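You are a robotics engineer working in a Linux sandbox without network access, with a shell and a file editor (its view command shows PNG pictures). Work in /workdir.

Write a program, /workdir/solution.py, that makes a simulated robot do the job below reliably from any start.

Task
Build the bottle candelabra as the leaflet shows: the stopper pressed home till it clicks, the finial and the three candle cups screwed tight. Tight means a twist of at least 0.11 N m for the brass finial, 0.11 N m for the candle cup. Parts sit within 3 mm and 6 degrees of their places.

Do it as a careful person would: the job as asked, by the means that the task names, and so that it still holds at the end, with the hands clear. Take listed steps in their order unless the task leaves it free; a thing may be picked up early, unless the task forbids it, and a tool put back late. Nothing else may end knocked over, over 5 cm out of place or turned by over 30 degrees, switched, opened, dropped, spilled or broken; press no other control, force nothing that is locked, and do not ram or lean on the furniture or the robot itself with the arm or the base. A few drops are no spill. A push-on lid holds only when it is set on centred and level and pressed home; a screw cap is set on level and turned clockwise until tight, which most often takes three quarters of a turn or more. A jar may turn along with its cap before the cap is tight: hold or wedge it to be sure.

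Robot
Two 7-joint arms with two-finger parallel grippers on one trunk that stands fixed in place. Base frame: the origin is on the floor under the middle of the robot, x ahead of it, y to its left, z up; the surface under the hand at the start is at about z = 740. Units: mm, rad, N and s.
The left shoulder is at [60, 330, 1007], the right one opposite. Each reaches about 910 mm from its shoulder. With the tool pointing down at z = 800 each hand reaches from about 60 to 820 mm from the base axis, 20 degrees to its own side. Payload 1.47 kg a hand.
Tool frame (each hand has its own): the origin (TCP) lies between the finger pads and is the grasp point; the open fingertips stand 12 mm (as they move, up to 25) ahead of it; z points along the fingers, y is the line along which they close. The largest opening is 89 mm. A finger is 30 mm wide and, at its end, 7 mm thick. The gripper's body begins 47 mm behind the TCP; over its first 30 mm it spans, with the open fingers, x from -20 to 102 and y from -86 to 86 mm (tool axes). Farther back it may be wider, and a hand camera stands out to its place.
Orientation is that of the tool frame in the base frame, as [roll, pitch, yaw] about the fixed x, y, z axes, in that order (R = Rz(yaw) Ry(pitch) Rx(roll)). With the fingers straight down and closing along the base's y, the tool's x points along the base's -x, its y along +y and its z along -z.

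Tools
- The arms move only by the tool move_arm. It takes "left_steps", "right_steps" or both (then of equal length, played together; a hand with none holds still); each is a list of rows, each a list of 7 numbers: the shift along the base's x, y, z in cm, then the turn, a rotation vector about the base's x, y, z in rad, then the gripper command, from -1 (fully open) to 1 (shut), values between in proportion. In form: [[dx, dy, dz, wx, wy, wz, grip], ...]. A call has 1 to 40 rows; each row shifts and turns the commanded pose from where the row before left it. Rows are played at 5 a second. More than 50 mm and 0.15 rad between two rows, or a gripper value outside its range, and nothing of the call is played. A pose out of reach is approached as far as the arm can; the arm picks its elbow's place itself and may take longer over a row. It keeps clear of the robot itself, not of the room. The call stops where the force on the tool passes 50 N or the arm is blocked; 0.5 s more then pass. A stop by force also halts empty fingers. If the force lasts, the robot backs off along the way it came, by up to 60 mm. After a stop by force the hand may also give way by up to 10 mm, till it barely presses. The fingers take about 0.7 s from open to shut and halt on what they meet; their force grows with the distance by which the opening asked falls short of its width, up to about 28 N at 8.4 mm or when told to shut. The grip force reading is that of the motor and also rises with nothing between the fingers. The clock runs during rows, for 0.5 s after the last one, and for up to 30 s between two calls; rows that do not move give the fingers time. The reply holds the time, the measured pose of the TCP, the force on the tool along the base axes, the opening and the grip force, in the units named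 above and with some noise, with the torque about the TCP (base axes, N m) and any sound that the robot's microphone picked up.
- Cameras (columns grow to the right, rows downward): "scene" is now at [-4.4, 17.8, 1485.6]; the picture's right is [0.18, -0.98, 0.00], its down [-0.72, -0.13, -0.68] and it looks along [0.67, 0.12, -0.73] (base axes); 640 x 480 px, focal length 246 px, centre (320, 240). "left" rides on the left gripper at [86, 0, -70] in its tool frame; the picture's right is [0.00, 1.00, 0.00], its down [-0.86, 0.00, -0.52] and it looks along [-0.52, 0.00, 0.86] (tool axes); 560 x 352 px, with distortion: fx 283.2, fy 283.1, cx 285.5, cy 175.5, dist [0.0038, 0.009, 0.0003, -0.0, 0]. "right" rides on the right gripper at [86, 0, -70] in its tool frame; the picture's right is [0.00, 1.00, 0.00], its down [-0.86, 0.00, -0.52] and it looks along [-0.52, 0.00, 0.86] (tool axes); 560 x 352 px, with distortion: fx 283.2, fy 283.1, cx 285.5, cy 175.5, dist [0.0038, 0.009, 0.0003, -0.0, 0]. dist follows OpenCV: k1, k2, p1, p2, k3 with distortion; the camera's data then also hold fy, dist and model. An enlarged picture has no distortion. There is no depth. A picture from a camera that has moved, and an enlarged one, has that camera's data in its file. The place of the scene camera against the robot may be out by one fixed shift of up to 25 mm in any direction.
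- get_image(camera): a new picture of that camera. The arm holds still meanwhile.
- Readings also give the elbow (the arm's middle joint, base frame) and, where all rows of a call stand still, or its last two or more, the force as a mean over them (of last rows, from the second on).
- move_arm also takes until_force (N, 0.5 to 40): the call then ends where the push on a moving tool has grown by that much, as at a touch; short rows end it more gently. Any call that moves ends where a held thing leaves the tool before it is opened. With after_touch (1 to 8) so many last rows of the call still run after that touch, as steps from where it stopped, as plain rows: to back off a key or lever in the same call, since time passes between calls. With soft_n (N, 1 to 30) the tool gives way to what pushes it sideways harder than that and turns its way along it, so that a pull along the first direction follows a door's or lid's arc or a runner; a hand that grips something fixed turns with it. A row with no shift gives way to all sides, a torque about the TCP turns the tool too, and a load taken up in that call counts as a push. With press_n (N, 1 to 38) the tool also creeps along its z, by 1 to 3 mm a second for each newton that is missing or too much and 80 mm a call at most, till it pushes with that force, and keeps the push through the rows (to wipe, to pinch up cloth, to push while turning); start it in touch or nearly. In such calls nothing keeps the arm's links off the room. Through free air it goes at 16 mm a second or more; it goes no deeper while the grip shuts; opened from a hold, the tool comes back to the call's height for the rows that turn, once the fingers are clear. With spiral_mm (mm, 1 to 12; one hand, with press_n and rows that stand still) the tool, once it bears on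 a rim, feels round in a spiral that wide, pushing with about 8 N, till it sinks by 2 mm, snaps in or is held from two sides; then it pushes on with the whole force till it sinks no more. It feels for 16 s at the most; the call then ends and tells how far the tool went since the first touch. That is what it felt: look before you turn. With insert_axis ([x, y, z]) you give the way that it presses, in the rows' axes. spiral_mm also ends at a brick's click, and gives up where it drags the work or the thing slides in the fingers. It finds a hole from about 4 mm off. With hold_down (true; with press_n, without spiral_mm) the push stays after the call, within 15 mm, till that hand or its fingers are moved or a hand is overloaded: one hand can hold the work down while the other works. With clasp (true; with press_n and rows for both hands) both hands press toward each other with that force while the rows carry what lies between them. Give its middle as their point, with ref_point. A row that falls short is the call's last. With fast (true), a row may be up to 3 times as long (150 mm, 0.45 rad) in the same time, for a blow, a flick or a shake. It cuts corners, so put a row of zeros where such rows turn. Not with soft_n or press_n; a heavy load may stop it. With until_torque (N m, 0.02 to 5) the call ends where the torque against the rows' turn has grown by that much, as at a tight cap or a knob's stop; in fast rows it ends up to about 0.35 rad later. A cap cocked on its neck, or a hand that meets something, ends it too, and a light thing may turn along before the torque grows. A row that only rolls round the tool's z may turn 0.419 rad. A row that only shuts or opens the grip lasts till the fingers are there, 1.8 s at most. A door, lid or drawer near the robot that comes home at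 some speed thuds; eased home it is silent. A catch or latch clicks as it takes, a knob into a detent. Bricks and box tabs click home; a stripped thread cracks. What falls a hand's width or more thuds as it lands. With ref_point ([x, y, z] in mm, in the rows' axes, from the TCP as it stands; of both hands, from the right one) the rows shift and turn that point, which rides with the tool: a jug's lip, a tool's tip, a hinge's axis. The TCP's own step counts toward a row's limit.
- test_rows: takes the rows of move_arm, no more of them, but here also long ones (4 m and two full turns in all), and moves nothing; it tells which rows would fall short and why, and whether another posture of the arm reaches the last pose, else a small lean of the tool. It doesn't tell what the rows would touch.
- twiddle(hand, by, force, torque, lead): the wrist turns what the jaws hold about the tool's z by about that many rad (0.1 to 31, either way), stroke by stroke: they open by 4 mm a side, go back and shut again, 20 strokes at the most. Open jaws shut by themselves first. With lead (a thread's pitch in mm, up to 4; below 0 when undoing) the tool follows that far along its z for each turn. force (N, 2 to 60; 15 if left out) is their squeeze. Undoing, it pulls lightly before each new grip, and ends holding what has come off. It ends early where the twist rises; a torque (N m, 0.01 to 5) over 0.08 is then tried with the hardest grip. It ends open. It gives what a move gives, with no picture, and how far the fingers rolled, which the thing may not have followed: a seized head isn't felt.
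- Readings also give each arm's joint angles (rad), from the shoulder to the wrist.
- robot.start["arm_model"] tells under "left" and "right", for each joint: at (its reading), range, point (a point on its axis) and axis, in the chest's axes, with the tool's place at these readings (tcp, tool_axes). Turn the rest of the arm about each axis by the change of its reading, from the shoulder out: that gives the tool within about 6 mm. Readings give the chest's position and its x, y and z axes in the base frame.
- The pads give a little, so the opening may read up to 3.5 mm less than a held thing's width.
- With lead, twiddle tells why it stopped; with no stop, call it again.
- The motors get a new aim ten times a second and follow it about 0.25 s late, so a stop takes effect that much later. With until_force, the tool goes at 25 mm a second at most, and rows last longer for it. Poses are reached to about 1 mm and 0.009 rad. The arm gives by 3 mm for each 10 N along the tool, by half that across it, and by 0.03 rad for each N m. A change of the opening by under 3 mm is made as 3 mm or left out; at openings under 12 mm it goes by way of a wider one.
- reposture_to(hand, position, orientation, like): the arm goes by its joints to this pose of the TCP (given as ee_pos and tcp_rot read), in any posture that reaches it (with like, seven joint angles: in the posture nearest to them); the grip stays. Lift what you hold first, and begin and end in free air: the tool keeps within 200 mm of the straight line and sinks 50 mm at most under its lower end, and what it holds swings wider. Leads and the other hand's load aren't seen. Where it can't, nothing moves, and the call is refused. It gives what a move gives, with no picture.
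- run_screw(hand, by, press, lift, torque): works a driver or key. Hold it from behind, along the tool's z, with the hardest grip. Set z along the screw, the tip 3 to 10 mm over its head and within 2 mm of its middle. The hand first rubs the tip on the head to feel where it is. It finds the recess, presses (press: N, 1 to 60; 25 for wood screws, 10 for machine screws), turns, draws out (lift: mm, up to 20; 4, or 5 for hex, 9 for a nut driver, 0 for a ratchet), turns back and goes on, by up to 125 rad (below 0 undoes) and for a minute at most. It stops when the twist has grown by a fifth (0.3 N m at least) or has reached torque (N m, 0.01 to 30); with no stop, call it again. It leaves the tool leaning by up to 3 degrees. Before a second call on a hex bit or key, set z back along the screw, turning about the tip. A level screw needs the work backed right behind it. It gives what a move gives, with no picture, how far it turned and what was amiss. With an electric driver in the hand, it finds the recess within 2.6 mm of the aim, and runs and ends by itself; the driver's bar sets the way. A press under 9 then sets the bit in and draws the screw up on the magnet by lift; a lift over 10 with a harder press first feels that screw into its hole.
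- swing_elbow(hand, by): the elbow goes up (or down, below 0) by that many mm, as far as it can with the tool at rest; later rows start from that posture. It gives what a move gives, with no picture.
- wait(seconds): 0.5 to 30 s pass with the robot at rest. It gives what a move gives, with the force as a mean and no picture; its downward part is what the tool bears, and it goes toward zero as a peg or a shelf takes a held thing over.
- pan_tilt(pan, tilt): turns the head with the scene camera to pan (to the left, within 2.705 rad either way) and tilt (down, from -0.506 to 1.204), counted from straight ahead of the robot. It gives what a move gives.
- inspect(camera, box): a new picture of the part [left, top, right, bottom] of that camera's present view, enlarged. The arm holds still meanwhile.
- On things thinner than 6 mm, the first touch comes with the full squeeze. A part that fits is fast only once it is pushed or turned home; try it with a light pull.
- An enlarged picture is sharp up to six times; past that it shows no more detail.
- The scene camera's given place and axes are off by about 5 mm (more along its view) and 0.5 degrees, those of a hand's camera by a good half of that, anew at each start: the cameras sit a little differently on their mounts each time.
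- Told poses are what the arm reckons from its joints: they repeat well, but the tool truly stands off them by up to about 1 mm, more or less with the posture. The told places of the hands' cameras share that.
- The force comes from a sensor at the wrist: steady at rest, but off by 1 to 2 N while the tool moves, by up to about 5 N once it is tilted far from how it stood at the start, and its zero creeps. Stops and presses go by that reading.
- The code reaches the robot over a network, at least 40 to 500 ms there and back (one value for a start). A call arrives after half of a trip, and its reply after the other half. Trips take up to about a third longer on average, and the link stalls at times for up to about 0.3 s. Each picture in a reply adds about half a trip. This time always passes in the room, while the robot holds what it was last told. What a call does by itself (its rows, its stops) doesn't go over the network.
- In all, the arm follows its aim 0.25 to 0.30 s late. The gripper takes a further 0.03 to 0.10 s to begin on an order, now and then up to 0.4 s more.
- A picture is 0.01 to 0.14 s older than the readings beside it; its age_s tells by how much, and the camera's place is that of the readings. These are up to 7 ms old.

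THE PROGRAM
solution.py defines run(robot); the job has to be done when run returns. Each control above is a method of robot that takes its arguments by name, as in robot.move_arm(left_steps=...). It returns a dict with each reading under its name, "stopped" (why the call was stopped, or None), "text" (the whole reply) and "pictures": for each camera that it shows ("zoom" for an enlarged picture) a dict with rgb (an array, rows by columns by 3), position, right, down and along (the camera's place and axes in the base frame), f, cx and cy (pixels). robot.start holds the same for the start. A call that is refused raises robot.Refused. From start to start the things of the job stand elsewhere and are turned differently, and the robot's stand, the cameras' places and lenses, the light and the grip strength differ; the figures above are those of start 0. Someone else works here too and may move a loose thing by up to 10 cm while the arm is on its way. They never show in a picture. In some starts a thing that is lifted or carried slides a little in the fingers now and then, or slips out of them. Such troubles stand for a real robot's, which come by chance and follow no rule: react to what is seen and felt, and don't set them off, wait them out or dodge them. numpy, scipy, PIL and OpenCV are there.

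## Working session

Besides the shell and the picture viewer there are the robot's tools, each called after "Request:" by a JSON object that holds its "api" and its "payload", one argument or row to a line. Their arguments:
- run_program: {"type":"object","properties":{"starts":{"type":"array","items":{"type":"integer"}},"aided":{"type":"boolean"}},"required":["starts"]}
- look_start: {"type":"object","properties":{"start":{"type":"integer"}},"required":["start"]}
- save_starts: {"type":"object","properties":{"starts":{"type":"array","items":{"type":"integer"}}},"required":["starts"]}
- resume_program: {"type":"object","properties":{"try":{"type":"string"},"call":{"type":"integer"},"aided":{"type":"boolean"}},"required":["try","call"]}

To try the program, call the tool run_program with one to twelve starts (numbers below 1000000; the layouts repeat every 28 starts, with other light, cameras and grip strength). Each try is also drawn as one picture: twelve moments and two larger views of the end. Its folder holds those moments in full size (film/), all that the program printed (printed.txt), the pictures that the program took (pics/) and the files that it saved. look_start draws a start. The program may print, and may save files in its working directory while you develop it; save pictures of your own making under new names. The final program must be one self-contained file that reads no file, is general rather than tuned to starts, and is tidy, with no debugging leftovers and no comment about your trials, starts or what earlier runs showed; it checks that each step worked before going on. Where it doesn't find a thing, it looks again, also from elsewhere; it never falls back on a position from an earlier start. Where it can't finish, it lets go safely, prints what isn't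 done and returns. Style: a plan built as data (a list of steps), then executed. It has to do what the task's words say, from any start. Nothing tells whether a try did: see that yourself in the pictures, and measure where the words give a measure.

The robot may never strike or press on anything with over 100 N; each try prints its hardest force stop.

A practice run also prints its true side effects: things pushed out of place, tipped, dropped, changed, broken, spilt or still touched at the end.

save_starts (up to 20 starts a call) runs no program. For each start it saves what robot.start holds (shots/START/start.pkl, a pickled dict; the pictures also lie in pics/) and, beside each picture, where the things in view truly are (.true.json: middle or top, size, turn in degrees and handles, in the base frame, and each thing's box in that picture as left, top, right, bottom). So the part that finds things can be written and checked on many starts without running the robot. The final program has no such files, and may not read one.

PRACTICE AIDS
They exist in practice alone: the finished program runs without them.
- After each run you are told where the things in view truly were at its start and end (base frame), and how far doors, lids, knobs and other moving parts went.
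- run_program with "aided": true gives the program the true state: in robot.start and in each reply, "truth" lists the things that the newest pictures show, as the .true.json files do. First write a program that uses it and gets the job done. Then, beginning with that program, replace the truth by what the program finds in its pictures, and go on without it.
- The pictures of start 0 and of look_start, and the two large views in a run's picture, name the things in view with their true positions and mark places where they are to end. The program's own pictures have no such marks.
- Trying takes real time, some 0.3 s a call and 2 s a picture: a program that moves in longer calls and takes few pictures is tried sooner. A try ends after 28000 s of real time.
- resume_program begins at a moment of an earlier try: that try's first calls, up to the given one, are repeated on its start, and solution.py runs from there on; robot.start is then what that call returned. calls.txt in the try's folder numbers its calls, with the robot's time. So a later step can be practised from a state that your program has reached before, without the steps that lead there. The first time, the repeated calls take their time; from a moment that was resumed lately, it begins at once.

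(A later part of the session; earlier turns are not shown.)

```bash
cd /workdir && cat src/60_job*
```

```text
# ---------------------------------------------------------------- the job

ASIDE, HOVER = 32.0, 12.0
STROKE_ROOM = 12.0
NUDGES = (0, 0), (0, 0), (1.2, 0), (-1.2, 0), (0, 1.2), (0, -1.2), (2.4, 0), (-2.4, 0)
MOST_PRESS = 38.0
TWIST_GUARD, TWIST_LEAST, TWIST_AIM = 0.12, 0.15, 0.19


class Job(Handling):
    """The steps of the plan. Each checks its own result and raises Mishap if that is wrong."""

    def get_ready(self):
        for side, hand in self.hands.items():
            hand.calibrate()
            hand.raise_elbow(RESTS[side])

    def line_up(self, hand, name, attempt):
        """Sees the held part and its base from beside the base, then sets the one just over the other.

        Gives the pose at which the part would rest on its base; None if either wasn't seen.
        """
        place = PLACES[name]
        base = self.body(place.on)

        def holding_at(point):
            azimuth = hand.bearing(base.p) + KINDS[place.shape].swing
            if place.shape is BRACKET:
                azimuth -= wrap(hand.load.yaw + azimuth - hand.aim.azimuth, 120)
            return hand.pose_with_load_at(point, azimuth)

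        away = heading(holding_at(base.p).azimuth + 180 + SWINGS[attempt % len(SWINGS)])
        self.travel(hand, holding_at(base.at(base.shape.height + HOVER) + ASIDE * away))
        if place.thread:
            self.steady(self.other(hand))
        load = self.locate(hand, hand.load, HELD_SLACK, reach=4 + attempt)
        base = load and self.locate(hand, base, FITTED_SLACK, reach=5 + attempt)
        if not base:
            return None
        hand.held = load.within(*hand.frame)
        if place.on in self.anchors:
            self.anchor(place.on, base)
        mouth = base.at(base.shape.height) + turn(UP, hand.aim.azimuth) @ [*NUDGES[attempt], 0]
        hand.move(holding_at(mouth + HOVER * UP), 20)
        hand.settle(holding_at(mouth + 3.5 * UP))
        return holding_at(mouth - (base.shape.height - place.seat - place.play) * UP)

    def thread_catches(self, hand, free_push):
        """Bears lightly on the stud, gives the first stroke, and tries the hold with a light pull."""
        for _ in range(6):
            if hand.push - free_push > 1.2:
                break
            hand.lift(-1)
        about = hand.load.p
        hand.play(helix(hand.aim, self.sweep(hand, hand.aim, about)[0], about, PITCH))
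        for _ in range(4):
            hand.lift(3, 1.5)
            if free_push - hand.push > 1.8:
                hand.ease()
                return True
        return False

    def note_fitted(self, name, seen):
        """Counts the part as built if it was seen on its place; tells whether it was."""
        self.built = [other for other in self.built if other != name]
        if not seen or seen.lean > 6 or np.linalg.norm(level(seen.middle - self.body(name).middle)) > 6:
            return False
        self.built.append(name)
        if seen.shape is BRACKET:
            self.anchor(name, seen)
        return True

    def sits(self, name, side):
        """Looks with that side's hand whether the part is on its place."""
        part = self.body(name)
        variants = [part.shifted(PLACES[name].play * UP)]
        if part.shape is BRACKET:
            variants = [part.turned(turn(UP, yaw), part.p) for yaw in range(5, 120, 5)]
        return self.note_fitted(name, self.look_over(self.hands[side], part, FITTED_SLACK, 5, variants, self.swing))

    def set_on(self, name):
        """Sets a part on its base; one with a thread is turned till that has caught."""
        place = PLACES[name]
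        kind = KINDS[place.shape]
        if self.setbacks and self.sits(name, kind.side):
            return
        hand = self.take(place.shape)
        for attempt in range(len(NUDGES)):
            pose = self.line_up(hand, name, attempt)
            free_push = hand.push
            if pose and hand.descend(pose, 1.5, 3.5) < 4.5 and (not place.thread or self.thread_catches(hand, free_push)):
                break
        else:
            raise Mishap(f"the {kind.name} does not go onto its place")
        part = hand.load
        hand.open(kind.width + (STROKE_ROOM if place.thread else PICK_ROOMS[0]))
        if not self.note_fitted(name, self.locate(hand, part, HELD_SLACK)):
            raise Mishap(f"the {kind.name} does not sit on its place")

    def press_home(self, name):
        """Presses on the stopper's flange, with a fingertip on each side of its stud, till it clicks."""
        hand = self.hands[KINDS[STOPPER].side]
        straddle = 13.0
        stopper = self.body(name).shifted(PLACES[name].play * UP)
        azimuth = hand.bearing(stopper.p) + KINDS[STOPPER].swing + self.swing
        self.travel(hand, Pose(stopper.at(FLANGE_TOP + 8 + finger_reach(straddle)), azimuth, 0), 50, but=stopper)
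        stopper = self.locate(hand, stopper, FITTED_SLACK)
        if not stopper:
            raise Mishap("the stopper is not to be seen in the bottle")
        touch = Pose(stopper.at(FLANGE_TOP + finger_reach(straddle)), azimuth, 0)
        hand.play([straddle])
        hand.settle(touch.shifted(5 * UP))
        free_push, clicked = hand.push, False
        for _ in range(16):
            hand.lift(-3, 1.5)
            clicked = "snap" in hand.heard or "click" in hand.heard
            if clicked or hand.push - free_push > MOST_PRESS:
                break
        hand.move(touch.shifted(8 * UP), 6)
        if not clicked:
            raise Mishap("the stopper did not click")

    def sweep(self, hand, pose, about):
        """The least and the most azimuth between which a hand so posed can swing round about."""
        middle = hand.bearing(about)
        span = 55 if pose.tilt > 10 else 180
        reached = [a for a in middle + np.arange(-span, span + 1, 5) if hand.reaches(pose.swung_to(a, about))]
        if len(reached) < 4:
            raise Mishap("the thread is out of reach")
        return reached[0], reached[-1]

    def tighten(self, hand, about, last, opening):
        """Turns on in small steps till the twist is ample, and lets go; gives the twist that the part bore."""
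        free_twist = twist = hand.twist(about)
        for azimuth in np.arange(hand.aim.azimuth, last, -4)[1:13]:
            hand.play(helix(hand.aim, azimuth, about, PITCH))
            twist = hand.twist(about)
            if twist - free_twist >= TWIST_AIM:
                break
        hand.open(opening)
        return twist - hand.twist(about)

    def screw_tight(self, name):
        """Turns the part stroke by stroke while the other hand holds the bottle."""
        place = PLACES[name]
        kind = KINDS[place.shape]
        hand, opening = self.hands[kind.side], kind.width + STROKE_ROOM
        part = self.body(name).shifted(place.play * UP)
        if np.linalg.norm(hand.aim.p - part.p) > 60:
            self.travel(hand, grasp(part, hand.bearing(part.p) + kind.swing, kind.tilt), opening + 10)
        self.steady(self.other(hand))
        part = self.locate(hand, part, HELD_SLACK, variants=[self.body(name)])
        if not part:
            raise Mishap(f"the {kind.name} is not to be seen on its stud")
        hand.settle(grasp(part, hand.aim.azimuth, kind.tilt))
        about, grip = part.at(kind.grip), grasp(part, hand.aim.azimuth, kind.tilt)
        last, first = self.sweep(hand, grip, about)
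        turned, twist = 0.0, 0.0
        while turned < 360 * (place.play / PITCH + 2):
            sunk = grip.swung_to(hand.aim.azimuth, about).shifted(-PITCH * turned / 360 * UP)
            hand.play([opening, *helix(sunk, first, about), SHUT])
            if abs(hand.width - kind.width) > 4:
                raise Mishap(f"the fingers missed the {kind.name}")
            if twist < TWIST_GUARD:
                twist = TWIST_GUARD * hand.play(helix(hand.aim, last, about, PITCH), until_torque=TWIST_GUARD)
            else:
                twist = self.tighten(hand, about, last, opening)
            turned += first - hand.aim.azimuth
            if twist >= TWIST_LEAST:
                hand.play(helix(hand.aim, hand.bearing(about) + min(kind.swing, 0), about))
                return
        raise Mishap(f"the {kind.name} does not get tight")

    def square_bracket(self, side):
        """Turns the bottle till one arm of the bracket points away from the robot; that side's hand watches."""
        holder = self.other(self.hands[side])
        for _ in range(4):
            if not self.sits("bracket", side):
                self.built.append("bracket")
                raise Mishap("the bracket is not to be seen on the bottle")
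            bracket = self.body("bracket")
            if abs(bracket.yaw) < 1.5:
                return
            self.steady(holder)
            holder.play(helix(holder.aim, holder.aim.azimuth - bracket.yaw, self.body("bottle").p))
            self.anchor("bracket", bracket.turned(turn(UP, -bracket.yaw), bracket.p))
        raise Mishap("the bracket does not turn with the bottle")

    def check(self):
        """A last look at the candles; one that is missing is set in again. Then both hands go clear."""
        for name in (f"candle {n}" for n in ARMS):
            if not self.sits(name, KINDS[CANDLE].side):
                self.set_on(name)
        self.recover()
```

```bash
cd /workdir && cat src/10_shapes* src/11_parts* src/20_vision* src/22_search*
```

```text
# ---------------------------------------------------------------- the parts' shapes

class Shape:
    """A set of cone rings. A profile runs from the bottom, up the outside, to the inside.

    Its points are (radius, height, drawn); drawn says whether the circle
    there shows as a line even where it isn't part of the contour.
    """

    def __init__(self, *solids):
        rings, corners = [], []
        for profile, origin, axis in solids:
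            axis = unit(np.asarray(axis, float))
            points = np.array(profile, float)
            normals = unit(np.diff(points[:, :2], axis=0))[:, ::-1] * [1, -1]
            for (r0, z0, _), (r1, z1, _) in zip(points, points[1:]):
                rings.append([*origin, *axis, r0, z0, r1, z1 if z1 != z0 else z0 + 0.02])
            for point, before, after in zip(points[1:], normals, normals[1:]):
                corners.append([*origin, *axis, *point, *before, *after])
        self.rings, self.corners = np.array(rings), np.array(corners)
        self.core = self.rings[:, :3] + self.rings[:, 3:6] * self.rings[:, [7, 9]].mean(1, keepdims=True)
        self.core[:, :2] += 0.3 * self.rings[:, [6, 8]].sum(1, keepdims=True) * heading(137 * np.arange(len(rings)))[:, :2]
        which, share = spread_over(np.abs(self.rings[:, 9] - self.rings[:, 7]) / 8)
        which = np.r_[which, np.tile(np.arange(len(rings)), 2)]
        share = np.r_[share[:, 0], np.repeat([0, 1], len(rings))][:, None]
        r, z = np.split((1 - share) * self.rings[which, 6:8] + share * self.rings[which, 8:], 2, axis=1)
        self.hoops = np.unique(np.c_[self.rings[which, :3] + z * self.rings[which, 3:6], self.rings[which, 3:6], r], axis=0)
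        self.height = float(self.hoops[:, 2].max())
        self.radius = float((np.hypot(*self.hoops[:, :2].T) + self.hoops[:, 6]).max())

    def outline(self, eye, spacing):
        """Points, tangents and outward normals of the lines that an eye may see."""
        return [np.concatenate(pair) for pair in zip(self.circles(eye, spacing), self.flanks(eye, spacing))]

    def circles(self, eye, spacing):
        which, share = spread_over(np.maximum(2, 2 * np.pi * self.corners[:, 6] / spacing))
        origin, axis, r, z, drawn, before, after = np.split(self.corners[which], [3, 6, 7, 8, 9, 11], axis=1)
        u = unit(np.cross(axis, [0.6, 0.8, 0.0]))
        out = np.cos(2 * np.pi * share) * u + np.sin(2 * np.pi * share) * np.cross(axis, u)
        points = origin + z * axis + r * out
        before, after = (n[:, :1] * out + n[:, 1:] * axis for n in (before, after))
        facing = [(n * (eye - points)).sum(1) > 0 for n in (before, after)]
        keep = (facing[0] != facing[1]) | (facing[0] & (drawn[:, 0] > 0))
        return points[keep], np.cross(axis, out)[keep], unit(before + after)[keep]

    def flanks(self, eye, spacing):
        origin, axis, r0, z0, r1, z1 = np.split(np.tile(self.rings, (2, 1)), [3, 6, 7, 8, 9], axis=1)
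        side = np.repeat([[-1], [1]], len(self.rings), axis=0)
        length = np.hypot(r1 - r0, z1 - z0)
        nr, nz = (z1 - z0) / length, (r0 - r1) / length
        height = ((eye - origin) * axis).sum(1, keepdims=True)
        aside = eye - origin - height * axis
        cosine = (r0 - nz * (height - z0) / nr) / (np.linalg.norm(aside, axis=1, keepdims=True) + 1e-6)
        out = cosine * unit(aside) + side * np.sqrt(np.maximum(1 - cosine ** 2, 0)) * np.cross(axis, unit(aside))
        start, along = origin + z0 * axis + r0 * out, (r1 - r0) * out + (z1 - z0) * axis
        seen = np.linalg.norm(np.cross(along, unit(eye - start)), axis=1) / spacing
        which, share = spread_over(np.where((nr[:, 0] > 0.05) & (np.abs(cosine[:, 0]) < 1), seen + 0.7, 0))
        return start[which] + share * along[which], unit(along)[which], (nr * out + nz * axis)[which]

    def hides(self, points, eye):
        """For each point: does the shape lie between it and the eye?"""
        origin, axis = self.rings[:, :3], self.rings[:, 3:6]
        r0, z0, r1, z1 = self.rings[:, 6:].T
        slope = (r1 - r0) / (z1 - z0)
        ray = unit(eye - points)
        start = points[:, None] - origin
        z, dz = (start * axis).sum(2), ray @ axis.T
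        r, dr = r0 + slope * (z - z0), slope * dz
        a = 1 - dz ** 2 - dr ** 2
        b = (start * ray[:, None]).sum(2) - z * dz - r * dr
        root = b ** 2 - a * ((start ** 2).sum(2) - z ** 2 - r ** 2)
        hit = np.zeros(root.shape, bool)
        for sign in (-1, 1):
            t = (-b + sign * np.sqrt(np.maximum(root, 0))) / np.where(a == 0, 1e-12, a)
            share = (z + t * dz - z0) / (z1 - z0)
            hit |= (root > 0) & (t > 0.1) & (share >= 0) & (share <= 1)
        return hit.any(1)


def spread_over(counts):
    """Indices repeated by their counts, and for each its even share of the way from 0 to 1."""
    counts = counts.astype(int)
    which = np.repeat(np.arange(len(counts)), counts)
    return which, ((np.arange(len(which)) - (np.cumsum(counts) - counts)[which] + 0.5) / counts[which])[:, None]


def lathe(*profile, at=(0, 0, 0), axis=(0, 0, 1)):
    return profile, at, axis


def bracket_shape():
    solids = [lathe((3.6, 0, 0), (12.6, 0, 1), (12.6, 16, 1), (3.6, 16, 1), (3.6, 0, 0))]
    bends = [(11, 9), (28, 5.2), (44, 4.1), (59, 6.1), (68.5, 13), (ARM, 21)]
    for arm in map(heading, (0, 120, 240)):
        knots = [r * arm + z * UP for r, z in bends]
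        for a, b in zip(knots, knots[1:]):
            solids.append(lathe((3.3, 0, 0), (3.3, np.linalg.norm(b - a), 0), at=a, axis=b - a))
        solids.append(lathe(*STUD_PROFILE, at=ARM * arm))
    return Shape(*solids)


ARM = 72.0
STUD_PROFILE = (3.3, 20, 0), (10, 25.5, 0), (10, 28, 1), (2.9, 28, 1), (2.9, 35.6, 0), (2, 37, 1), (0, 37, 0)
STUD = Shape(lathe(*STUD_PROFILE))
FOOT = Shape(lathe((0, 0, 0), (74.8, 0, 1), (74.9, 11.9, 0), (70.5, 16.4, 0), (46.5, 23, 0), (38, 35.1, 1),
                   (31.4, 35.1, 1), (29.6, 33.4, 0), (29.6, 10.4, 1), (0, 10.4, 0)))
BOTTLE = Shape(lathe((0, 0, 0), (26.5, 0, 0), (28.9, 4.4, 0), (29.2, 31.6, 1), (29.3, 45.7, 1), (29.3, 58.1, 1),
                     (29.4, 74, 1), (28.9, 86.7, 1), (25.8, 96, 0), (21.4, 104, 1), (15, 122.6, 1), (12.3, 133.4, 0),
                     (13.7, 136.3, 0), (13.7, 140.5, 0), (12.1, 143.4, 0), (13.1, 147.2, 0), (11.7, 150, 0),
                     (0, 150, 0)))
STOPPER = Shape(lathe((0, 0, 0), (6.6, 0, 1), (8.2, 3, 0), (8.2, 22, 0), (14.9, 22, 1), (14.9, 32.5, 1), (12.6, 33.8, 0),
                      (2.9, 33.8, 1), (2.9, 54.3, 0), (2, 55.8, 1), (0, 55.8, 0)))
BRACKET = bracket_shape()
FINIAL = Shape(lathe((0, 0, 0), (9.6, 0, 1), (11.1, 1.8, 0), (11, 14.2, 1), (7.9, 16, 0), (5.4, 16.2, 1),
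                     (6.5, 22.2, 0), (4.9, 28.2, 0), (0, 32.2, 0)))
PAN = Shape(lathe((3.5, 0, 0), (20.9, 0, 1), (23.9, 3.3, 0), (23.9, 10.8, 1), (22.6, 10.8, 1), (22.6, 4, 0),
                  (19.5, 2.2, 0), (3.5, 2.2, 1), (3.5, 0, 0)))
CUP = Shape(lathe((0, 0, 0), (8.9, 0, 1), (9, 7.6, 0), (12.6, 12.5, 1), (12.6, 30.5, 0), (13.4, 33.4, 1),
                  (10.9, 33.4, 1), (9.8, 31, 0), (9.7, 13.6, 1), (0, 13.6, 0)))
CANDLE = Shape(lathe((0, 0, 0), (8, 0, 1), (9.3, 2, 0), (9.3, 66.4, 1), (4.5, 70.1, 0), (0.7, 70.6, 0),
                     (0.7, 77.2, 1), (0, 77.2, 0)))
FINGER_EDGES = [((-11, -0.15, -0.7), (11, -0.15, -0.7)), ((-15.1, 0, -33), (-15.1, 0, -4)),
                ((15.1, 7.05, -16), (15.1, 7.05, -3)), ((15, 2.3, -1.3), (15, 6.3, -1.3))]


# ---------------------------------------------------------------- seeing

@dataclass(eq=False)
class Body:
    """A shape at a place: p is the middle of its bottom, R its axes."""
    shape: Shape
    p: np.ndarray
    R: np.ndarray = field(default_factory=lambda: np.eye(3))
    match: float = 0.0

    @property
    def axis(self):
        return self.R[:, 2]

    @property
    def lean(self):
        return float(np.degrees(np.arccos(np.clip(self.R[2, 2], -1, 1))))

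    @property
    def stands(self):
        return self.lean < 25

    @property
    def lies(self):
        return 25 <= self.lean <= 155

    @property
    def yaw(self):
        return float(np.degrees(np.arctan2(self.R[1, 0], self.R[0, 0])))

    @property
    def middle(self):
        return self.at(self.shape.height / 2)

    def at(self, height):
        return self.p + height * self.axis

    def shifted(self, shift):
        return replace(self, p=self.p + shift)

    def turned(self, R, about):
        return replace(self, p=about + R @ (self.p - about), R=R @ self.R)

    def flipped(self):
        return self.turned(turn(UP if self.lies else heading(0), 180), self.middle)

    def out_of(self, p, R):
        """The body, given in the frame (p, R), in the frame that p and R are given in."""
        return replace(self, p=p + R @ self.p, R=R @ self.R)

    def within(self, p, R):
        return self.out_of(-p @ R, R.T)

    def discs(self):
        """Rows of x, y, radius, bottom and top that together cover the body."""
        centres, axes, radii = np.split(self.shape.hoops, [3, 6], axis=1)
        centres = self.p + centres @ self.R.T
        rise = radii[:, 0] * np.sqrt(np.maximum(1 - (axes @ self.R[2]) ** 2, 0))
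        return np.c_[centres[:, :2], radii, centres[:, 2] - rise, centres[:, 2] + rise]

    @property
    def lowest(self):
        return float(self.discs()[:, 3].min())

    def resting_on(self, height):
        return self.shifted((height - self.lowest) * UP)

    def hides(self, points, eye):
        return self.shape.hides((points - self.p) @ self.R, (eye - self.p) @ self.R)


def distance(body, other):
    return float(np.linalg.norm(body.middle - other.middle))


@dataclass(eq=False)
class Block:
    """A box from low to high in the frame (p, R): a stand-in for a finger."""
    p: np.ndarray
    R: np.ndarray
    low: tuple
    high: tuple

    def hides(self, points, eye):
        start = (points - self.p) @ self.R
        ray = (eye - points) @ self.R + 1e-9
        a, b = (self.low - start) / ray, (self.high - start) / ray
        return np.maximum(np.minimum(a, b).max(1), 0) < np.minimum(np.maximum(a, b).min(1), 1)


def finger_reach(opening):
    """How far the fingertips stand ahead of the TCP."""
    return float(np.interp(opening, [0, 14, 30, 40, 48, 55, 70, 89], [24.2, 24.8, 24.4, 23.6, 22.8, 21.7, 18, 11.9]))


def finger_blocks(p, R, opening):
    tip, blocks = finger_reach(opening), []
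    for half_width, inner, outer, front, back in ((15.7, -0.7, 8, -0.7, 50), (13, 7, 15, 13, 50), (20, 4, 45, 36, 75)):
        for side in (-1, 1):
            low, high = sorted(side * (opening / 2 + y) for y in (inner, outer))
            blocks.append(Block(p, R, (-half_width, low, tip - back), (half_width, high, tip - front)))
    return blocks


def fingertips(opening):
    """The straight edges of both fingertips, in the tool frame."""
    edges = []
    for side in (-1, 1):
        for ends in FINGER_EDGES:
            a, b = (np.array([x, side * (opening / 2 + y), finger_reach(opening) + z]) for x, y, z in ends)
            edges.append(lathe((0.01, 0, 0), (0.01, np.linalg.norm(b - a), 0), (0, 0, 0), at=a, axis=b - a))
    return Shape(*edges)


class View:
    """One undistorted picture, taken from eye; the rows of axes are its right, down and along."""

    def __init__(self, picture, eye, axes, screens=()):
        self.rgb = cv2.GaussianBlur(np.asarray(picture["rgb"], np.float32), (0, 0), 0.8)
        self.channels = np.dstack([self.rgb, 200 * np.ptp(self.rgb, axis=2) / (self.rgb.max(2) + 30)])
        self.f, self.centre = float(picture["f"]), np.array([picture["cx"], picture["cy"]]) - 0.5
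        self.eye, self.axes, self.screens = eye, axes, list(screens)

    def project(self, points):
        local = (points - self.eye) @ self.axes.T
        return self.centre + self.f * local[..., :2] / np.maximum(local[..., 2:], 1.0)

    def inside(self, pixels, margin=0):
        rows, columns = self.rgb.shape[:2]
        return ((pixels >= margin) & (pixels <= np.array([columns, rows]) - 1 - margin)).all(-1)

    def ground_point(self, height):
        """Where the ray through the middle of the picture comes down to that height."""
        ray = np.r_[(np.array(self.rgb.shape[1::-1]) / 2 - self.centre) / self.f, 1] @ self.axes
        return self.eye + ray * (height - self.eye[2]) / ray[2]

    def pixel_size(self, point):
        return max(float((point - self.eye) @ self.axes[2]), 1.0) / self.f

    def lines(self, body, others=(), spacing=4.0, whole=False):
        """The body's edge points (in its own frame) and their normals in the picture.

        They are those in sight, or with whole all that the body doesn't hide itself.
        """
        own, tangents, normals = body.shape.outline((self.eye - body.p) @ body.R,
                                                    spacing * self.pixel_size(body.middle))
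        points = body.p + own @ body.R.T
        pixels = self.project(points)
        keep = np.flatnonzero(self.inside(pixels, 3) | whole)
        lifted = points + 0.25 * normals @ body.R.T
        for screen in [body] if whole else [body, *others, *self.screens]:
            keep = keep[~screen.hides(lifted[keep], self.eye)]
        along = unit(self.project(points[keep] + 0.1 * tangents[keep] @ body.R.T) - pixels[keep])
        return own[keep], along[:, ::-1] * [1, -1]

    def edge_offsets(self, pixels, normals, reach):
        """How far along each normal the best edge within reach lies, and how clear it is (0 to 1)."""
        steps = np.arange(-reach - 1, reach + 1.01, 0.5)
        line = pixels[:, None] + steps[:, None] * normals[:, None]
        along = normals[:, None, ::-1] * [1, -1]
        colour = sum(sample(self.channels, line + k * along) for k in (-1.5, 0, 1.5)) / 3
        slope = np.linalg.norm(colour[:, 2:] - colour[:, :-2], axis=2)
        left, middle, right = slope[:, :-2], slope[:, 1:-1], slope[:, 2:]
        clear = ((middle > left) & (middle >= right)) * middle ** 2 / (middle ** 2 + FAINT_EDGE ** 2)
        merit = clear * middle ** 0.3 * np.exp(-0.5 * (steps[2:-2] / (0.7 * reach)) ** 2)
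        best = np.arange(len(pixels)), merit.argmax(1)
        bend = np.minimum(left[best] - 2 * middle[best] + right[best], -1e-6)
        shift = np.clip(0.25 * (left[best] - right[best]) / bend, -0.25, 0.25)
        return steps[2:-2][best[1]] + shift, clear[best]


FAINT_EDGE = 4.0


def sample(image, pixels, border=cv2.BORDER_REPLICATE):
    pixels = pixels.astype(np.float32)
    return cv2.remap(image, pixels[..., 0], pixels[..., 1], cv2.INTER_LINEAR, borderMode=border)


def fit(view, body, slack, others=(), start=1.5):
    """The body, moved till its edges lie on those of the view; its match is the share of them that was found.

    slack tells how far it may be off: sideways, in height, in lean and in yaw.
    The edges are first sought within start, then nearer and nearer.
    """
    side, height, lean, yaw = slack
    spread = np.array([side, side, height, *np.radians([lean, lean, yaw])])
    size = view.pixel_size(body.middle)
    widest = float(np.clip(start / size, 2.5, 30))
    moved = np.zeros(6)
    for reach in np.round(2 * np.geomspace(widest, 1.8, 5 + int(widest / 5))) / 2:
        own, normals = view.lines(body, others)
        if len(own) < 8:
            return replace(body, match=0.0)
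        arms = own @ body.R.T
        local = (body.p + arms - view.eye) @ view.axes.T
        offsets, clear = view.edge_offsets(view.project(body.p + arms), normals, reach)
        by_shift = np.c_[normals, -(normals * local[:, :2]).sum(1) / local[:, 2]] * view.f / local[:, 2:] @ view.axes
        matrix = np.c_[by_shift, np.cross(arms - body.shape.height / 2 * body.axis, by_shift)]
        noise = np.hypot(0.4, 0.08 / size) * np.sqrt(max(len(own), 20) / 20)
        step = np.zeros(6)
        for width in (0.6 * reach, 0.4 * reach, 0.3 * reach):
            weighted = matrix.T * clear / (1 + ((offsets - matrix @ step) / width) ** 2) ** 2 / noise ** 2
            step = np.linalg.solve(weighted @ matrix + np.diag(spread ** -2.0), weighted @ offsets - moved / spread ** 2)
        moved += step
        hits = (np.abs(offsets - matrix @ step) < 1.0) & (clear > 0.4)
        body = body.turned(Rotation.from_rotvec(step[3:]).as_matrix(), body.middle).shifted(step[:3])
    return replace(body, match=float(hits.sum() / max(len(hits), 25)))


def best_fit(view, body, slack, others=(), start=1.5):
    """Like fit, but from several places round about: rims have double edges that one start may mix up."""
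    best = fit(view, body, slack, others, start)
    for shift in start * 0.7 * np.r_[heading(np.arange(0, 360, 60)), [UP, -UP]]:
        if best.match > 0.92:
            break
        other = fit(view, body.shifted(shift * [1, 1, min(slack[1], 1)]), slack, others, start)
        if other.match > best.match + 0.03:
            best = other
    return best


def edge_field(view, blur):
    """Per pixel, the direction of the edges nearby, as the cosine and sine of twice their normal's angle."""
    smooth = cv2.GaussianBlur(view.channels, (0, 0), max(0.3, blur / 2.5))
    gx, gy = (cv2.Sobel(smooth, -1, *order, scale=max(1.4, blur) / 8) for order in ((1, 0), (0, 1)))
    xx, yy, xy = ((a * b).sum(2) for a, b in ((gx, gx), (gy, gy), (gx, gy)))
    directions = np.dstack([xx - yy, 2 * xy]) / (xx + yy + (2.5 * FAINT_EDGE) ** 2)[..., None]
    return cv2.GaussianBlur(directions, (0, 0), max(0.6, blur / 2.5))


def colour_mask(view, colour):
    hsv = cv2.cvtColor(view.rgb / 255, cv2.COLOR_RGB2HSV)
    hsv[..., 0] = wrap(hsv[..., 0])
    return ((hsv >= colour[0]) & (hsv <= colour[1])).all(2).astype(np.float32)


def search(view, poses, colour, centre, radius, count):
    """The likeliest places within radius of centre for any of these bodies, each kept at its height and turn."""
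    centre = np.array([*centre[:2], poses[0].middle[2]])
    step = float(np.clip(poses[0].shape.radius / 9, 1.6, 3.5))
    size = float(np.clip(view.pixel_size(centre), 0.15, 1.5))
    directions, mask = edge_field(view, step / size), colour_mask(view, colour)
    half = int(min(radius, 0.15 * view.f * size, 40 * step) / step) + 1
    offsets = step * np.mgrid[-half:half + 1, -half:half + 1, :1].reshape(3, -1).T
    pitch = (2 * half + 1) * step
    rings = int(radius / pitch + 0.5)
    found = []
    for tile in centre + pitch * np.mgrid[-rings:rings + 1, -rings:rings + 1, :1].reshape(3, -1).T:
        grid = tile + offsets
        grid = grid[view.inside(view.project(grid)) & (np.linalg.norm(grid - centre, axis=1) < radius)]
        for screen in view.screens:
            grid = grid[~screen.hides(grid, view.eye)]
        for pose in poses if len(grid) else ():
            shifts = (grid - pose.middle) * [1, 1, 0]
            core = pose.p + pose.shape.core @ pose.R.T
            shares = sample(mask, view.project(core + shifts[:, None]), cv2.BORDER_CONSTANT).mean(1)
            shifts, shares = shifts[shares > 0.35], shares[shares > 0.35]
            if not len(shifts):
                continue
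            body = replace(pose, p=pose.p + shifts.mean(0))
            own, normals = view.lines(body, spacing=max(4.0, 2 * step / size), whole=True)
            twice = np.c_[normals[:, 0] ** 2 - normals[:, 1] ** 2, 2 * normals[:, 0] * normals[:, 1]]
            pixels = view.project(pose.p + own @ pose.R.T + shifts[:, None])
            scores = (sample(directions, pixels, cv2.BORDER_CONSTANT) * twice).sum(2).mean(1) * np.sqrt(shares)
            for _ in range(3):
                best = scores.argmax()
                found.append(replace(pose, p=pose.p + shifts[best], match=float(scores[best])))
                scores[np.linalg.norm(shifts - shifts[best], axis=1) < 6 * step] = -1
    return apart([body for body in found if body.match > 0.12], 5 * step)[:count]


def apart(bodies, gap):
    """The bodies, best match first, without those that lie within gap of a better one."""
    kept = []
    for body in sorted(bodies, key=lambda b: -b.match):
        if all(np.linalg.norm(level(body.middle - other.middle)) > gap for other in kept):
            kept.append(body)
    return kept
```

```bash
cd /workdir && cat dev/harness.py dev/build.py dev/kin.py dev/vis.py; cat /tmp/k1.py; ls dev runs | head -80
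```

```text
# ================================================================ DEV HARNESS
import pickle as _pk, os as _os, time as _time, traceback as _tb, json as _json
np.set_printoptions(precision=1, suppress=True, linewidth=250)
_real_run = run
_D = dict(n=0, looks=0, truth=[], t=0.0, job=None)
_NAMES = {v: k for k, v in dict(FOOT=FOOT, BOTTLE=BOTTLE, STOPPER=STOPPER, BRACKET=BRACKET, FINIAL=FINIAL, PAN=PAN, CUP=CUP, CANDLE=CANDLE, STUD=STUD).items()}
_TN = dict(FOOT='foot', BOTTLE='banded bottle', STOPPER='stopper', BRACKET='bracket', FINIAL='finial', PAN='drip pan', CUP='cup', CANDLE='red candle', STUD='bracket')
DEV = dict(stop_after=None, resume=None, save=True)
def _log(*a):
    with open('log.txt', 'a') as f: print(*a, file=f)
def _f(v, d=1): return '[' + ' '.join(f'{x:.{d}f}' for x in v) + ']'
def _dump(b): return b and (_NAMES.get(b.shape), b.p, b.R, b.match)
def _undump(t): return t and Body(globals()[t[0]], *t[1:])
def _true(body):
    nm = _NAMES.get(body.shape); c = [x for x in _D['truth'] if _TN[nm] in x['name']]
    if not c: return ''
    x = min(c, key=lambda x: np.linalg.norm(np.array(x['centre']) - body.middle)); p = np.array(x['centre'], float)
    if nm in ('BRACKET', 'STUD'):
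        p = p - 18 * heading(x['yaw'] + 90)
        if nm == 'STUD': p = min((p + ARM * heading(x['yaw'] + 90 + 120 * k) for k in range(3)), key=lambda q: np.linalg.norm(q - body.middle))
    return f" | true {_f(p[:2], 0)} z{_f(x['foot_top_z'], 0)} yaw {x.get('yaw')} tilt {x.get('tilt')}"
class _Proxy:
    def __init__(s, r): s.r = r; s.start = r.start; s.Refused = r.Refused
    def __getattr__(s, name):
        def call(**k):
            try: r = getattr(s.r, name)(**k)
            except s.r.Refused as e: _log('REFUSED', name, e, str(k)[:600]); raise
            _D['n'] += 1; _D['t'] = r.get('time', _D['t']); _D['last'] = r
            if r.get('truth'): _D['truth'] = r['truth']
            if name in ('reposture_to', 'swing_elbow'):
                h = k['hand']; _log(f"#{_D['n']} [{_D['t']:.0f}] {name} {h} p={_f(r[h+'_ee_pos'])} E={_f(r[h+'_elbow'],0)} q={_f(r[h+'_joint angles'],2)}", r['stopped'], *[l[:120] for l in r['text'].split('\n') if not l.startswith(('left', 'right', 'chest', 'head', 'time', 'stopped'))])
            if name == 'move_arm':
                h = 'left' if 'left_steps' in k else 'right'; hand = _D['job'].hands[h]; rows = k[h + '_steps']
                p = np.array(r[h + '_ee_pos']); R = Rotation.from_euler('xyz', r[h + '_tcp_rot']).as_matrix()
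                extra = [l[:120] for l in r['text'].split('\n') if not l.startswith(('left', 'right', 'chest', 'head', 'time', 'stopped'))]
                who = [f.name for f in _tb.extract_stack()[:-1] if f.name not in ('play', 'move', 'call', 'lift', 'open', 'wrapped')][-1]
                _log(f"#{_D['n']} [{_D['t']:.0f}] {who} {h[0]}{len(rows)} p={_f(p)} e={_f(p - hand.aim.p)} az={np.degrees(np.arctan2(R[0,1],-R[1,1])):.1f}/{hand.aim.azimuth:.0f} t={np.degrees(np.arctan2(R[2,0],-R[2,2])):.1f}",
                     f"F={_f(r[h+'_ft_force'])} T={_f(r[h+'_torque'],2)} w={r[h+'_width']}", (r['stopped'] or '')[11:90], *extra, _true(hand.held.out_of(p, R)) if hand.held else '', f"|| E={_f(r[h+'_elbow'],0)} q={_f(r[h+'_joint angles'],2)}")
            return r
        return call
_locate0 = Bench.locate
def _locate(s, hand, guess, slack, reach=4.0, variants=()):
    global SEEN
    least = SEEN; SEEN = -1; b = _locate0(s, hand, guess, slack, reach, variants); SEEN = least; _D['looks'] += 1; k = _D['looks']
    who = _tb.extract_stack()[-2].name; tool = b.within(*hand.frame)
    _log(f"   L{k} {who} {_NAMES[b.shape]} m={b.match:.2f}{' FAIL' * (b.match < least)} p={_f(b.p)} d={_f(b.p - guess.p)} lean={b.lean:.1f} yaw={b.yaw:.1f} tool={_f(tool.p)}{_true(b)}")
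    if DEV['save']:
        pic = hand.readings['pictures']['zoom']; _os.makedirs('L', exist_ok=True)
        cv2.imwrite(f'L/{k}.png', np.asarray(pic['rgb'])[..., ::-1])
        _pk.dump(dict(f=pic['f'], cx=pic['cx'], cy=pic['cy'], frame=hand.frame, width=hand.width, camera=hand.camera, side=hand.side, who=who, guess=_dump(guess), fit=_dump(b), slack=slack, reach=reach,
                      others=[_dump(o) for o in s.bodies(but=guess) if not (guess.shape is STUD and o.shape is BRACKET)] + ([_dump(hand.load)] if hand.held and hand.held.shape is not guess.shape else []), truth=_D['truth']), open(f'L/{k}.pkl', 'wb'))
    return b if b.match >= least else None
Bench.locate = _locate
_view0 = Hand.view
def _view(s, box, with_fingers=True):
    v = _view0(s, box, with_fingers)
    if any(box is b for b in LOOKOUT_BOXES):
        k = _D['S'] = _D.get('S', 0) + 1; pic = s.readings['pictures']['zoom']; _os.makedirs('L', exist_ok=True)
        if s.robot.start.get('truth') and box is LOOKOUT_BOXES[-1] and k <= 4: s.robot.get_image(camera=s.side)
        cv2.imwrite(f'L/S{k}.png', np.asarray(pic['rgb'])[..., ::-1])
        _pk.dump(dict(f=pic['f'], cx=pic['cx'], cy=pic['cy'], frame=s.frame, width=s.width, camera=s.camera, side=s.side, truth=_D['truth'], built=[_dump(_D['job'].body(n)) for n in _D['job'].built], names=list(_D['job'].built)), open(f'L/S{k}.pkl', 'wb'))
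    return v
Hand.view = _view
_survey0 = Bench.survey
def _survey(s):
    t = _time.process_time(); _survey0(s)
    _log(f"   SURVEY (S{_D.get('S')}) cpu {_time.process_time() - t:.0f}")
    for b in s.loose: _log(f"      {_NAMES[b.shape]} m={b.match:.2f} p={_f(b.p)} lean={b.lean:.0f} yaw={b.yaw:.0f}{_true(b)}")
Bench.survey = _survey
PLAN[1] = (PLAN[1][0], _survey)
_mi = Mishap.__init__
def _mishap(s, *a): _log('   MISHAP', *a); _mi(s, *a)
Mishap.__init__ = _mishap
def _state(job):
    return dict(loose=[_dump(b) for b in job.loose], built=list(job.built), anchors={k: _dump(b) for k, b in job.anchors.items()}, steadier=job.steadier and job.steadier.side, homes=[_dump(b) for b in job.homes], stale=job.stale,
                hands={k: dict(camera=h.camera, opening=h.opening, held=_dump(h.held), aim=(h.aim.p, h.aim.azimuth, h.aim.tilt), sent=h.sent) for k, h in job.hands.items()}, n=_D['n'])
def _restore(job, st):
    job.loose = [_undump(t) for t in st['loose']]; job.built = st['built']; job.anchors = {k: _undump(t) for k, t in st['anchors'].items()}; job.steadier = job.hands.get(st['steadier']); job.homes = [_undump(t) for t in st['homes']]; job.stale = st['stale']; _D['n'] = st['n']
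    for k, h in job.hands.items():
        x = st['hands'][k]; h.camera, h.opening, h.held, h.aim, h.sent = x['camera'], x['opening'], _undump(x['held']), Pose(*x['aim']), x['sent']
_carry0 = carry_out
def carry_out(job, words, *rest):
    _D['job'] = job; k = [s[0] for s in PLAN].index(words)
    if DEV['resume']:
        path, first = DEV['resume']
        if k < first: return True
        if k == first: _restore(job, _pk.load(open(f'{path}/L/state{k}.pkl', 'rb')))
    _os.makedirs('L', exist_ok=True); _pk.dump(_state(job), open(f'L/state{k}.pkl', 'wb'))
    _log(f"== {k} {words} (call {_D['n']}, t {_D['t']:.0f})")
    if DEV.get('hook'): DEV['hook'](job, k)
    ok = _carry0(job, words, *rest)
    if k == DEV['stop_after']: raise SystemExit
    return ok
def run(robot):
    open('log.txt', 'w').close()
    try: _real_run(_Proxy(robot))
    except SystemExit: pass
    except Exception: _log(_tb.format_exc()); print(_tb.format_exc()[-600:])
import glob,sys
src=''.join(open(f).read() for f in sorted(glob.glob('/workdir/src/*.py')))
if len(sys.argv)>1:
    src+=open('/workdir/dev/harness.py').read()
    for a in sys.argv[2:]: src+='\n'+(open(a).read() if a.endswith('.py') else a)+'\n'
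open('/workdir/solution.py','w').write(src)
import numpy as np, pickle
from scipy.spatial.transform import Rotation as Rot
from scipy.optimize import least_squares
class Arm:
    def __init__(s,m,chest=(0,0,1007)):
        s.q0=np.array(m['at']); s.P=np.array(m['point'])+chest; s.A=np.array(m['axis']); s.A/=np.linalg.norm(s.A,axis=1)[:,None]
        s.tcp=np.array(m['tcp'])+chest; s.R0=np.array(m['tool_axes']).T; s.rng=np.array(m['range'])
    def fk(s,q,allp=False):
        R=np.eye(3); t=np.zeros(3); pts=[]
        for i in range(7):
            pts.append(R@s.P[i]+t)
            Ri=Rot.from_rotvec(s.A[i]*(q[i]-s.q0[i])).as_matrix()
            t=t+R@(s.P[i]-Ri@s.P[i]); R=R@Ri
        if allp: return R@s.tcp+t,R@s.R0,pts
        return R@s.tcp+t,R@s.R0
    def ik(s,p,R,q=None):
        q=s.q0 if q is None else q
        def f(x):
            pp,RR=s.fk(x); return np.r_[pp-p,300*Rot.from_matrix(RR@R.T).as_rotvec(),0.05*(x-q)]
        r=least_squares(f,np.clip(q,s.rng[:,0]+.06,s.rng[:,1]-.06),bounds=(s.rng[:,0]+.05,s.rng[:,1]-.05),max_nfev=80)
        return r.x,np.linalg.norm(r.fun[:6])
if __name__=='__main__':
    np.set_printoptions(precision=2,suppress=True,linewidth=200)
    st=pickle.load(open('shots/1/start.pkl','rb'))
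    DOWN=np.diag([-1.,1,-1])
    for h in('left','right'):
        a=Arm(st['arm_model'][h])
        for q4 in (0,.1,.2,.3,.4,.5,.6,.7,.8,1.0):
            q=a.q0.copy(); q[3]=q4; _,_,pts=a.fk(q,True); print(h,q4,np.linalg.norm(pts[4]-pts[0]))
        sh=a.P[0]
        for name,p in dict(centre=(685,70,970),A=(757,70,980),B=(649,132,980),C=(649,8,980),Ahi=(757,70,1050),candle=(725,-80,810),cup=(647,-215,780),pan=(575,-221,770),bottle=(710,210,930)).items():
            az=np.arctan2(p[1]-sh[1],p[0]-sh[0]); out=[]
            for tilt in(0,10,20,30,45):
                R=Rot.from_euler('z',az).as_matrix()@Rot.from_euler('y',-np.radians(tilt)).as_matrix()@DOWN
                q,e=a.ik(np.array(p,float),R); out.append(f"{tilt}: e={e:.0f} q4={q[3]:.2f} q7={q[6]:.2f}")
            print(h,name,round(np.degrees(az)),' | '.join(out))
import sys,pickle,glob,os,numpy as np,cv2
from PIL import Image,ImageDraw
np.set_printoptions(precision=2,suppress=True,linewidth=200)
def build(parts=None):
    fs=sorted(glob.glob('/workdir/src/*.py'))
    return ''.join(open(f).read() for f in fs if parts is None or int(os.path.basename(f)[:2])<parts)
exec(compile(build(),'src','exec'),globals())
def load(path):
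    d=pickle.load(open(path+'.pkl','rb')); d['rgb']=np.array(Image.open(path+'.png').convert('RGB')); return d
def draw(view,bodies,fixed=(),S=1,crop=None,reach=2):
    I=Image.fromarray(view.rgb.astype(np.uint8)).resize((int(view.rgb.shape[1]*S),int(view.rgb.shape[0]*S)),Image.BICUBIC); D=ImageDraw.Draw(I); allp=[]
    for b in bodies:
        own,n=view.lines(b,[o for o in (*bodies,*fixed) if o is not b])
        if not len(own): continue
        px=view.project(b.p+own@b.R.T); off,cl=view.edge_offsets(px,n,reach); allp.append(px)
        for p,o,c in zip((px+.5)*S-.5,off,cl):
            D.rectangle([p[0]-.3,p[1]-.3,p[0]+.3,p[1]+.3],fill=(0,255,255) if abs(o)<1 and c>.4 else (255,0,255))
    if crop and allp:
        a=np.concatenate(allp)*S; c=(a.min(0)+a.max(0))/2; I=I.crop((int(c[0]-crop[0]/2),int(c[1]-crop[1]/2),int(c[0]+crop[0]/2),int(c[1]+crop[1]/2)))
    return I
def sheet(ims,cols,out):
    w=max(i.width for i in ims); h=max(i.height for i in ims)
    M=Image.new('RGB',(w*cols,h*((len(ims)+cols-1)//cols)))
    for k,i in enumerate(ims): M.paste(i,(w*(k%cols),h*(k//cols)))
    M.save(out)

from scipy.spatial.transform import Rotation as Rot
NAMES={'bottle':'BOTTLE','stopper':'STOPPER','bracket':'BRACKET','finial':'FINIAL','drip pan':'PAN','cup':'CUP','red candle':'CANDLE','foot':'FOOT'}
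def true_bodies(d,name):
    out=[]
    for x in d.get('truth') or []:
        if name in x['name']:
            sh=globals()[NAMES[name]]; c=np.array(x['centre']); z=x['foot_top_z'][0]; R=np.eye(3)
            if name=='bracket': a=x['yaw']+90; c=c-18*heading(a); R=turn(UP,a); z+=1
            b=Body(sh,np.array([c[0],c[1],z]),R); b.tilt=x.get('tilt'); out.append(b)
    return out
def tcp(d,h):
    s=d['state']; return np.array(s[h+'_ee_pos']),Rot.from_euler('xyz',s[h+'_tcp_rot']).as_matrix(),s[h+'_width']
COL=dict(FOOT=IRON,BRACKET=IRON,STOPPER=BRASS,FINIAL=BRASS,CUP=BRASS,CANDLE=((-15,.5,.1),(14,1,1)),PAN=((-180,0,.3),(180,.7,1)),BOTTLE=((-180,.3,0),(180,1,1)))
NOMOUNT=(np.zeros(3),np.eye(3))
NOMINAL=(np.array([86.,0,-70]),np.array([[0,1,0],[-.856,0,-.517],[-.517,0,.856]])/np.array([[1],[np.hypot(.856,.517)],[np.hypot(.856,.517)]]))
def hview(d,h,cam=NOMINAL,fingers=True):
    p,R,w=tcp(d,h); return View(d,p+R@cam[0],cam[1]@R.T,finger_blocks(p,R,w) if fingers else ())
def calib(d,h,cam=NOMINAL):
    p,R,w=tcp(d,h); v=hview(d,h,cam,False); b=best_fit(v,Body(fingertips(w),p,R),(3,3,.3,.3),start=5)
    return ((v.eye-b.p)@b.R,v.axes@b.R),b.match

def undump(t): return t and Body(globals()[t[0]],*t[1:])
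NAME={globals()[k]:k for k in 'FOOT BOTTLE STOPPER BRACKET FINIAL PAN CUP CANDLE STUD'.split()}
def lview(run,k):
    d=load(f'/workdir/runs/{run}/L/{k}'); p,R=d['frame']; c=d['camera']
    return d,View(d,p+R@c[0],c[1]@R.T,finger_blocks(p,R,d['width']))
def show(run,ks,out='/tmp/m.png',cols=3,S=1):
    ims=[]
    for k in ks:
        r,k=k if isinstance(k,tuple) else (run,k)
        d,v=lview(r,k); I=draw(v,[undump(d['fit'])],[undump(o) for o in d['others']],S=S) if 'fit' in d else draw(v,[],S=S)
        ImageDraw.Draw(I).text((4,4),f"{r} {k} {d.get('who','')} {d['fit'][3]:.2f}" if 'fit' in d else f'{r} {k}',fill=(255,255,0)); ims.append(I)
    sheet(ims,cols,out)
def bench():
    b=Bench.__new__(Bench); b.loose,b.homes,b.built,b.anchors,b.steadier=[],[],[],{},None; return b
import sys; sys.path.insert(0,'/workdir/dev')
from kin import *
exec(open('/workdir/dev/vis.py').read())
st=pickle.load(open('/workdir/shots/1/start.pkl','rb'))
def ik0(a,pose,q):
    R=pose.R
    def f(x):
        pp,RR=a.fk(x); return np.r_[pp-pose.p,300*Rot.from_matrix(RR@R.T).as_rotvec(),5*x[2],0.01*(x-q)]
    r=least_squares(f,q,max_nfev=200); return r.x,np.linalg.norm(r.fun[:6])
for h in('left','right'):
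    a=Arm(st['arm_model'][h]); q0=np.array([0,-.4,0,2.3,0,.9,0])
    q,e=ik0(a,RESTS[h],q0); print(h,'rest',q,e,a.fk(q,True)[2][3])
    for name,p in dict(s1=(757,70,996),s2=(649,132,996),s3=(649,8,996)).items():
        if h=='left': break
        p=np.array(p,float); be=np.degrees(np.arctan2(*(p-SHOULDERS[h])[1::-1]))
        for d in(-55,-30,0,30,55):
            q,e=ik0(a,Pose(p,be+d,42),np.array([0,.5,0,1.2,0,.9,0])); print(name,round(be+d),q,round(e),a.fk(q,True)[2][3])
dev:
build.py
bundle.py
cams.pkl
cond.py
e1.py
e10.py
e11.py
e12.py
e13.py
e14.py
e15.py
e16.py
e2.py
e3.py
e4.py
e5.py
e6.py
e7.py
e8.py
e9.py
harness.py
kin.py
lib0.py
lib1.py
mock0.py
mock1.py
montage.py
mounts.pkl
old_vision.py
rect.py
slides.py
vis.py

runs:
002_start1
004_start1
005_start1
006_start1
007_start1
008_start1
009_start1
010_start1
011_start1
012_start1
013_start1
014_start1
015_start1
016_start1
017_start0
017_start2
017_start3
017_start4
017_start5
017_start6
018_start2
018_start3
018_start4
018_start5
019_start2
019_start3
019_start4
019_start5
020_start2
020_start3
020_start4
020_start5
021_start10
021_start11
021_start12
021_start5
021_start6
021_start7
021_start8
021_start9
022_start0
022_start10
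022_start11
022_start12
022_start2
```

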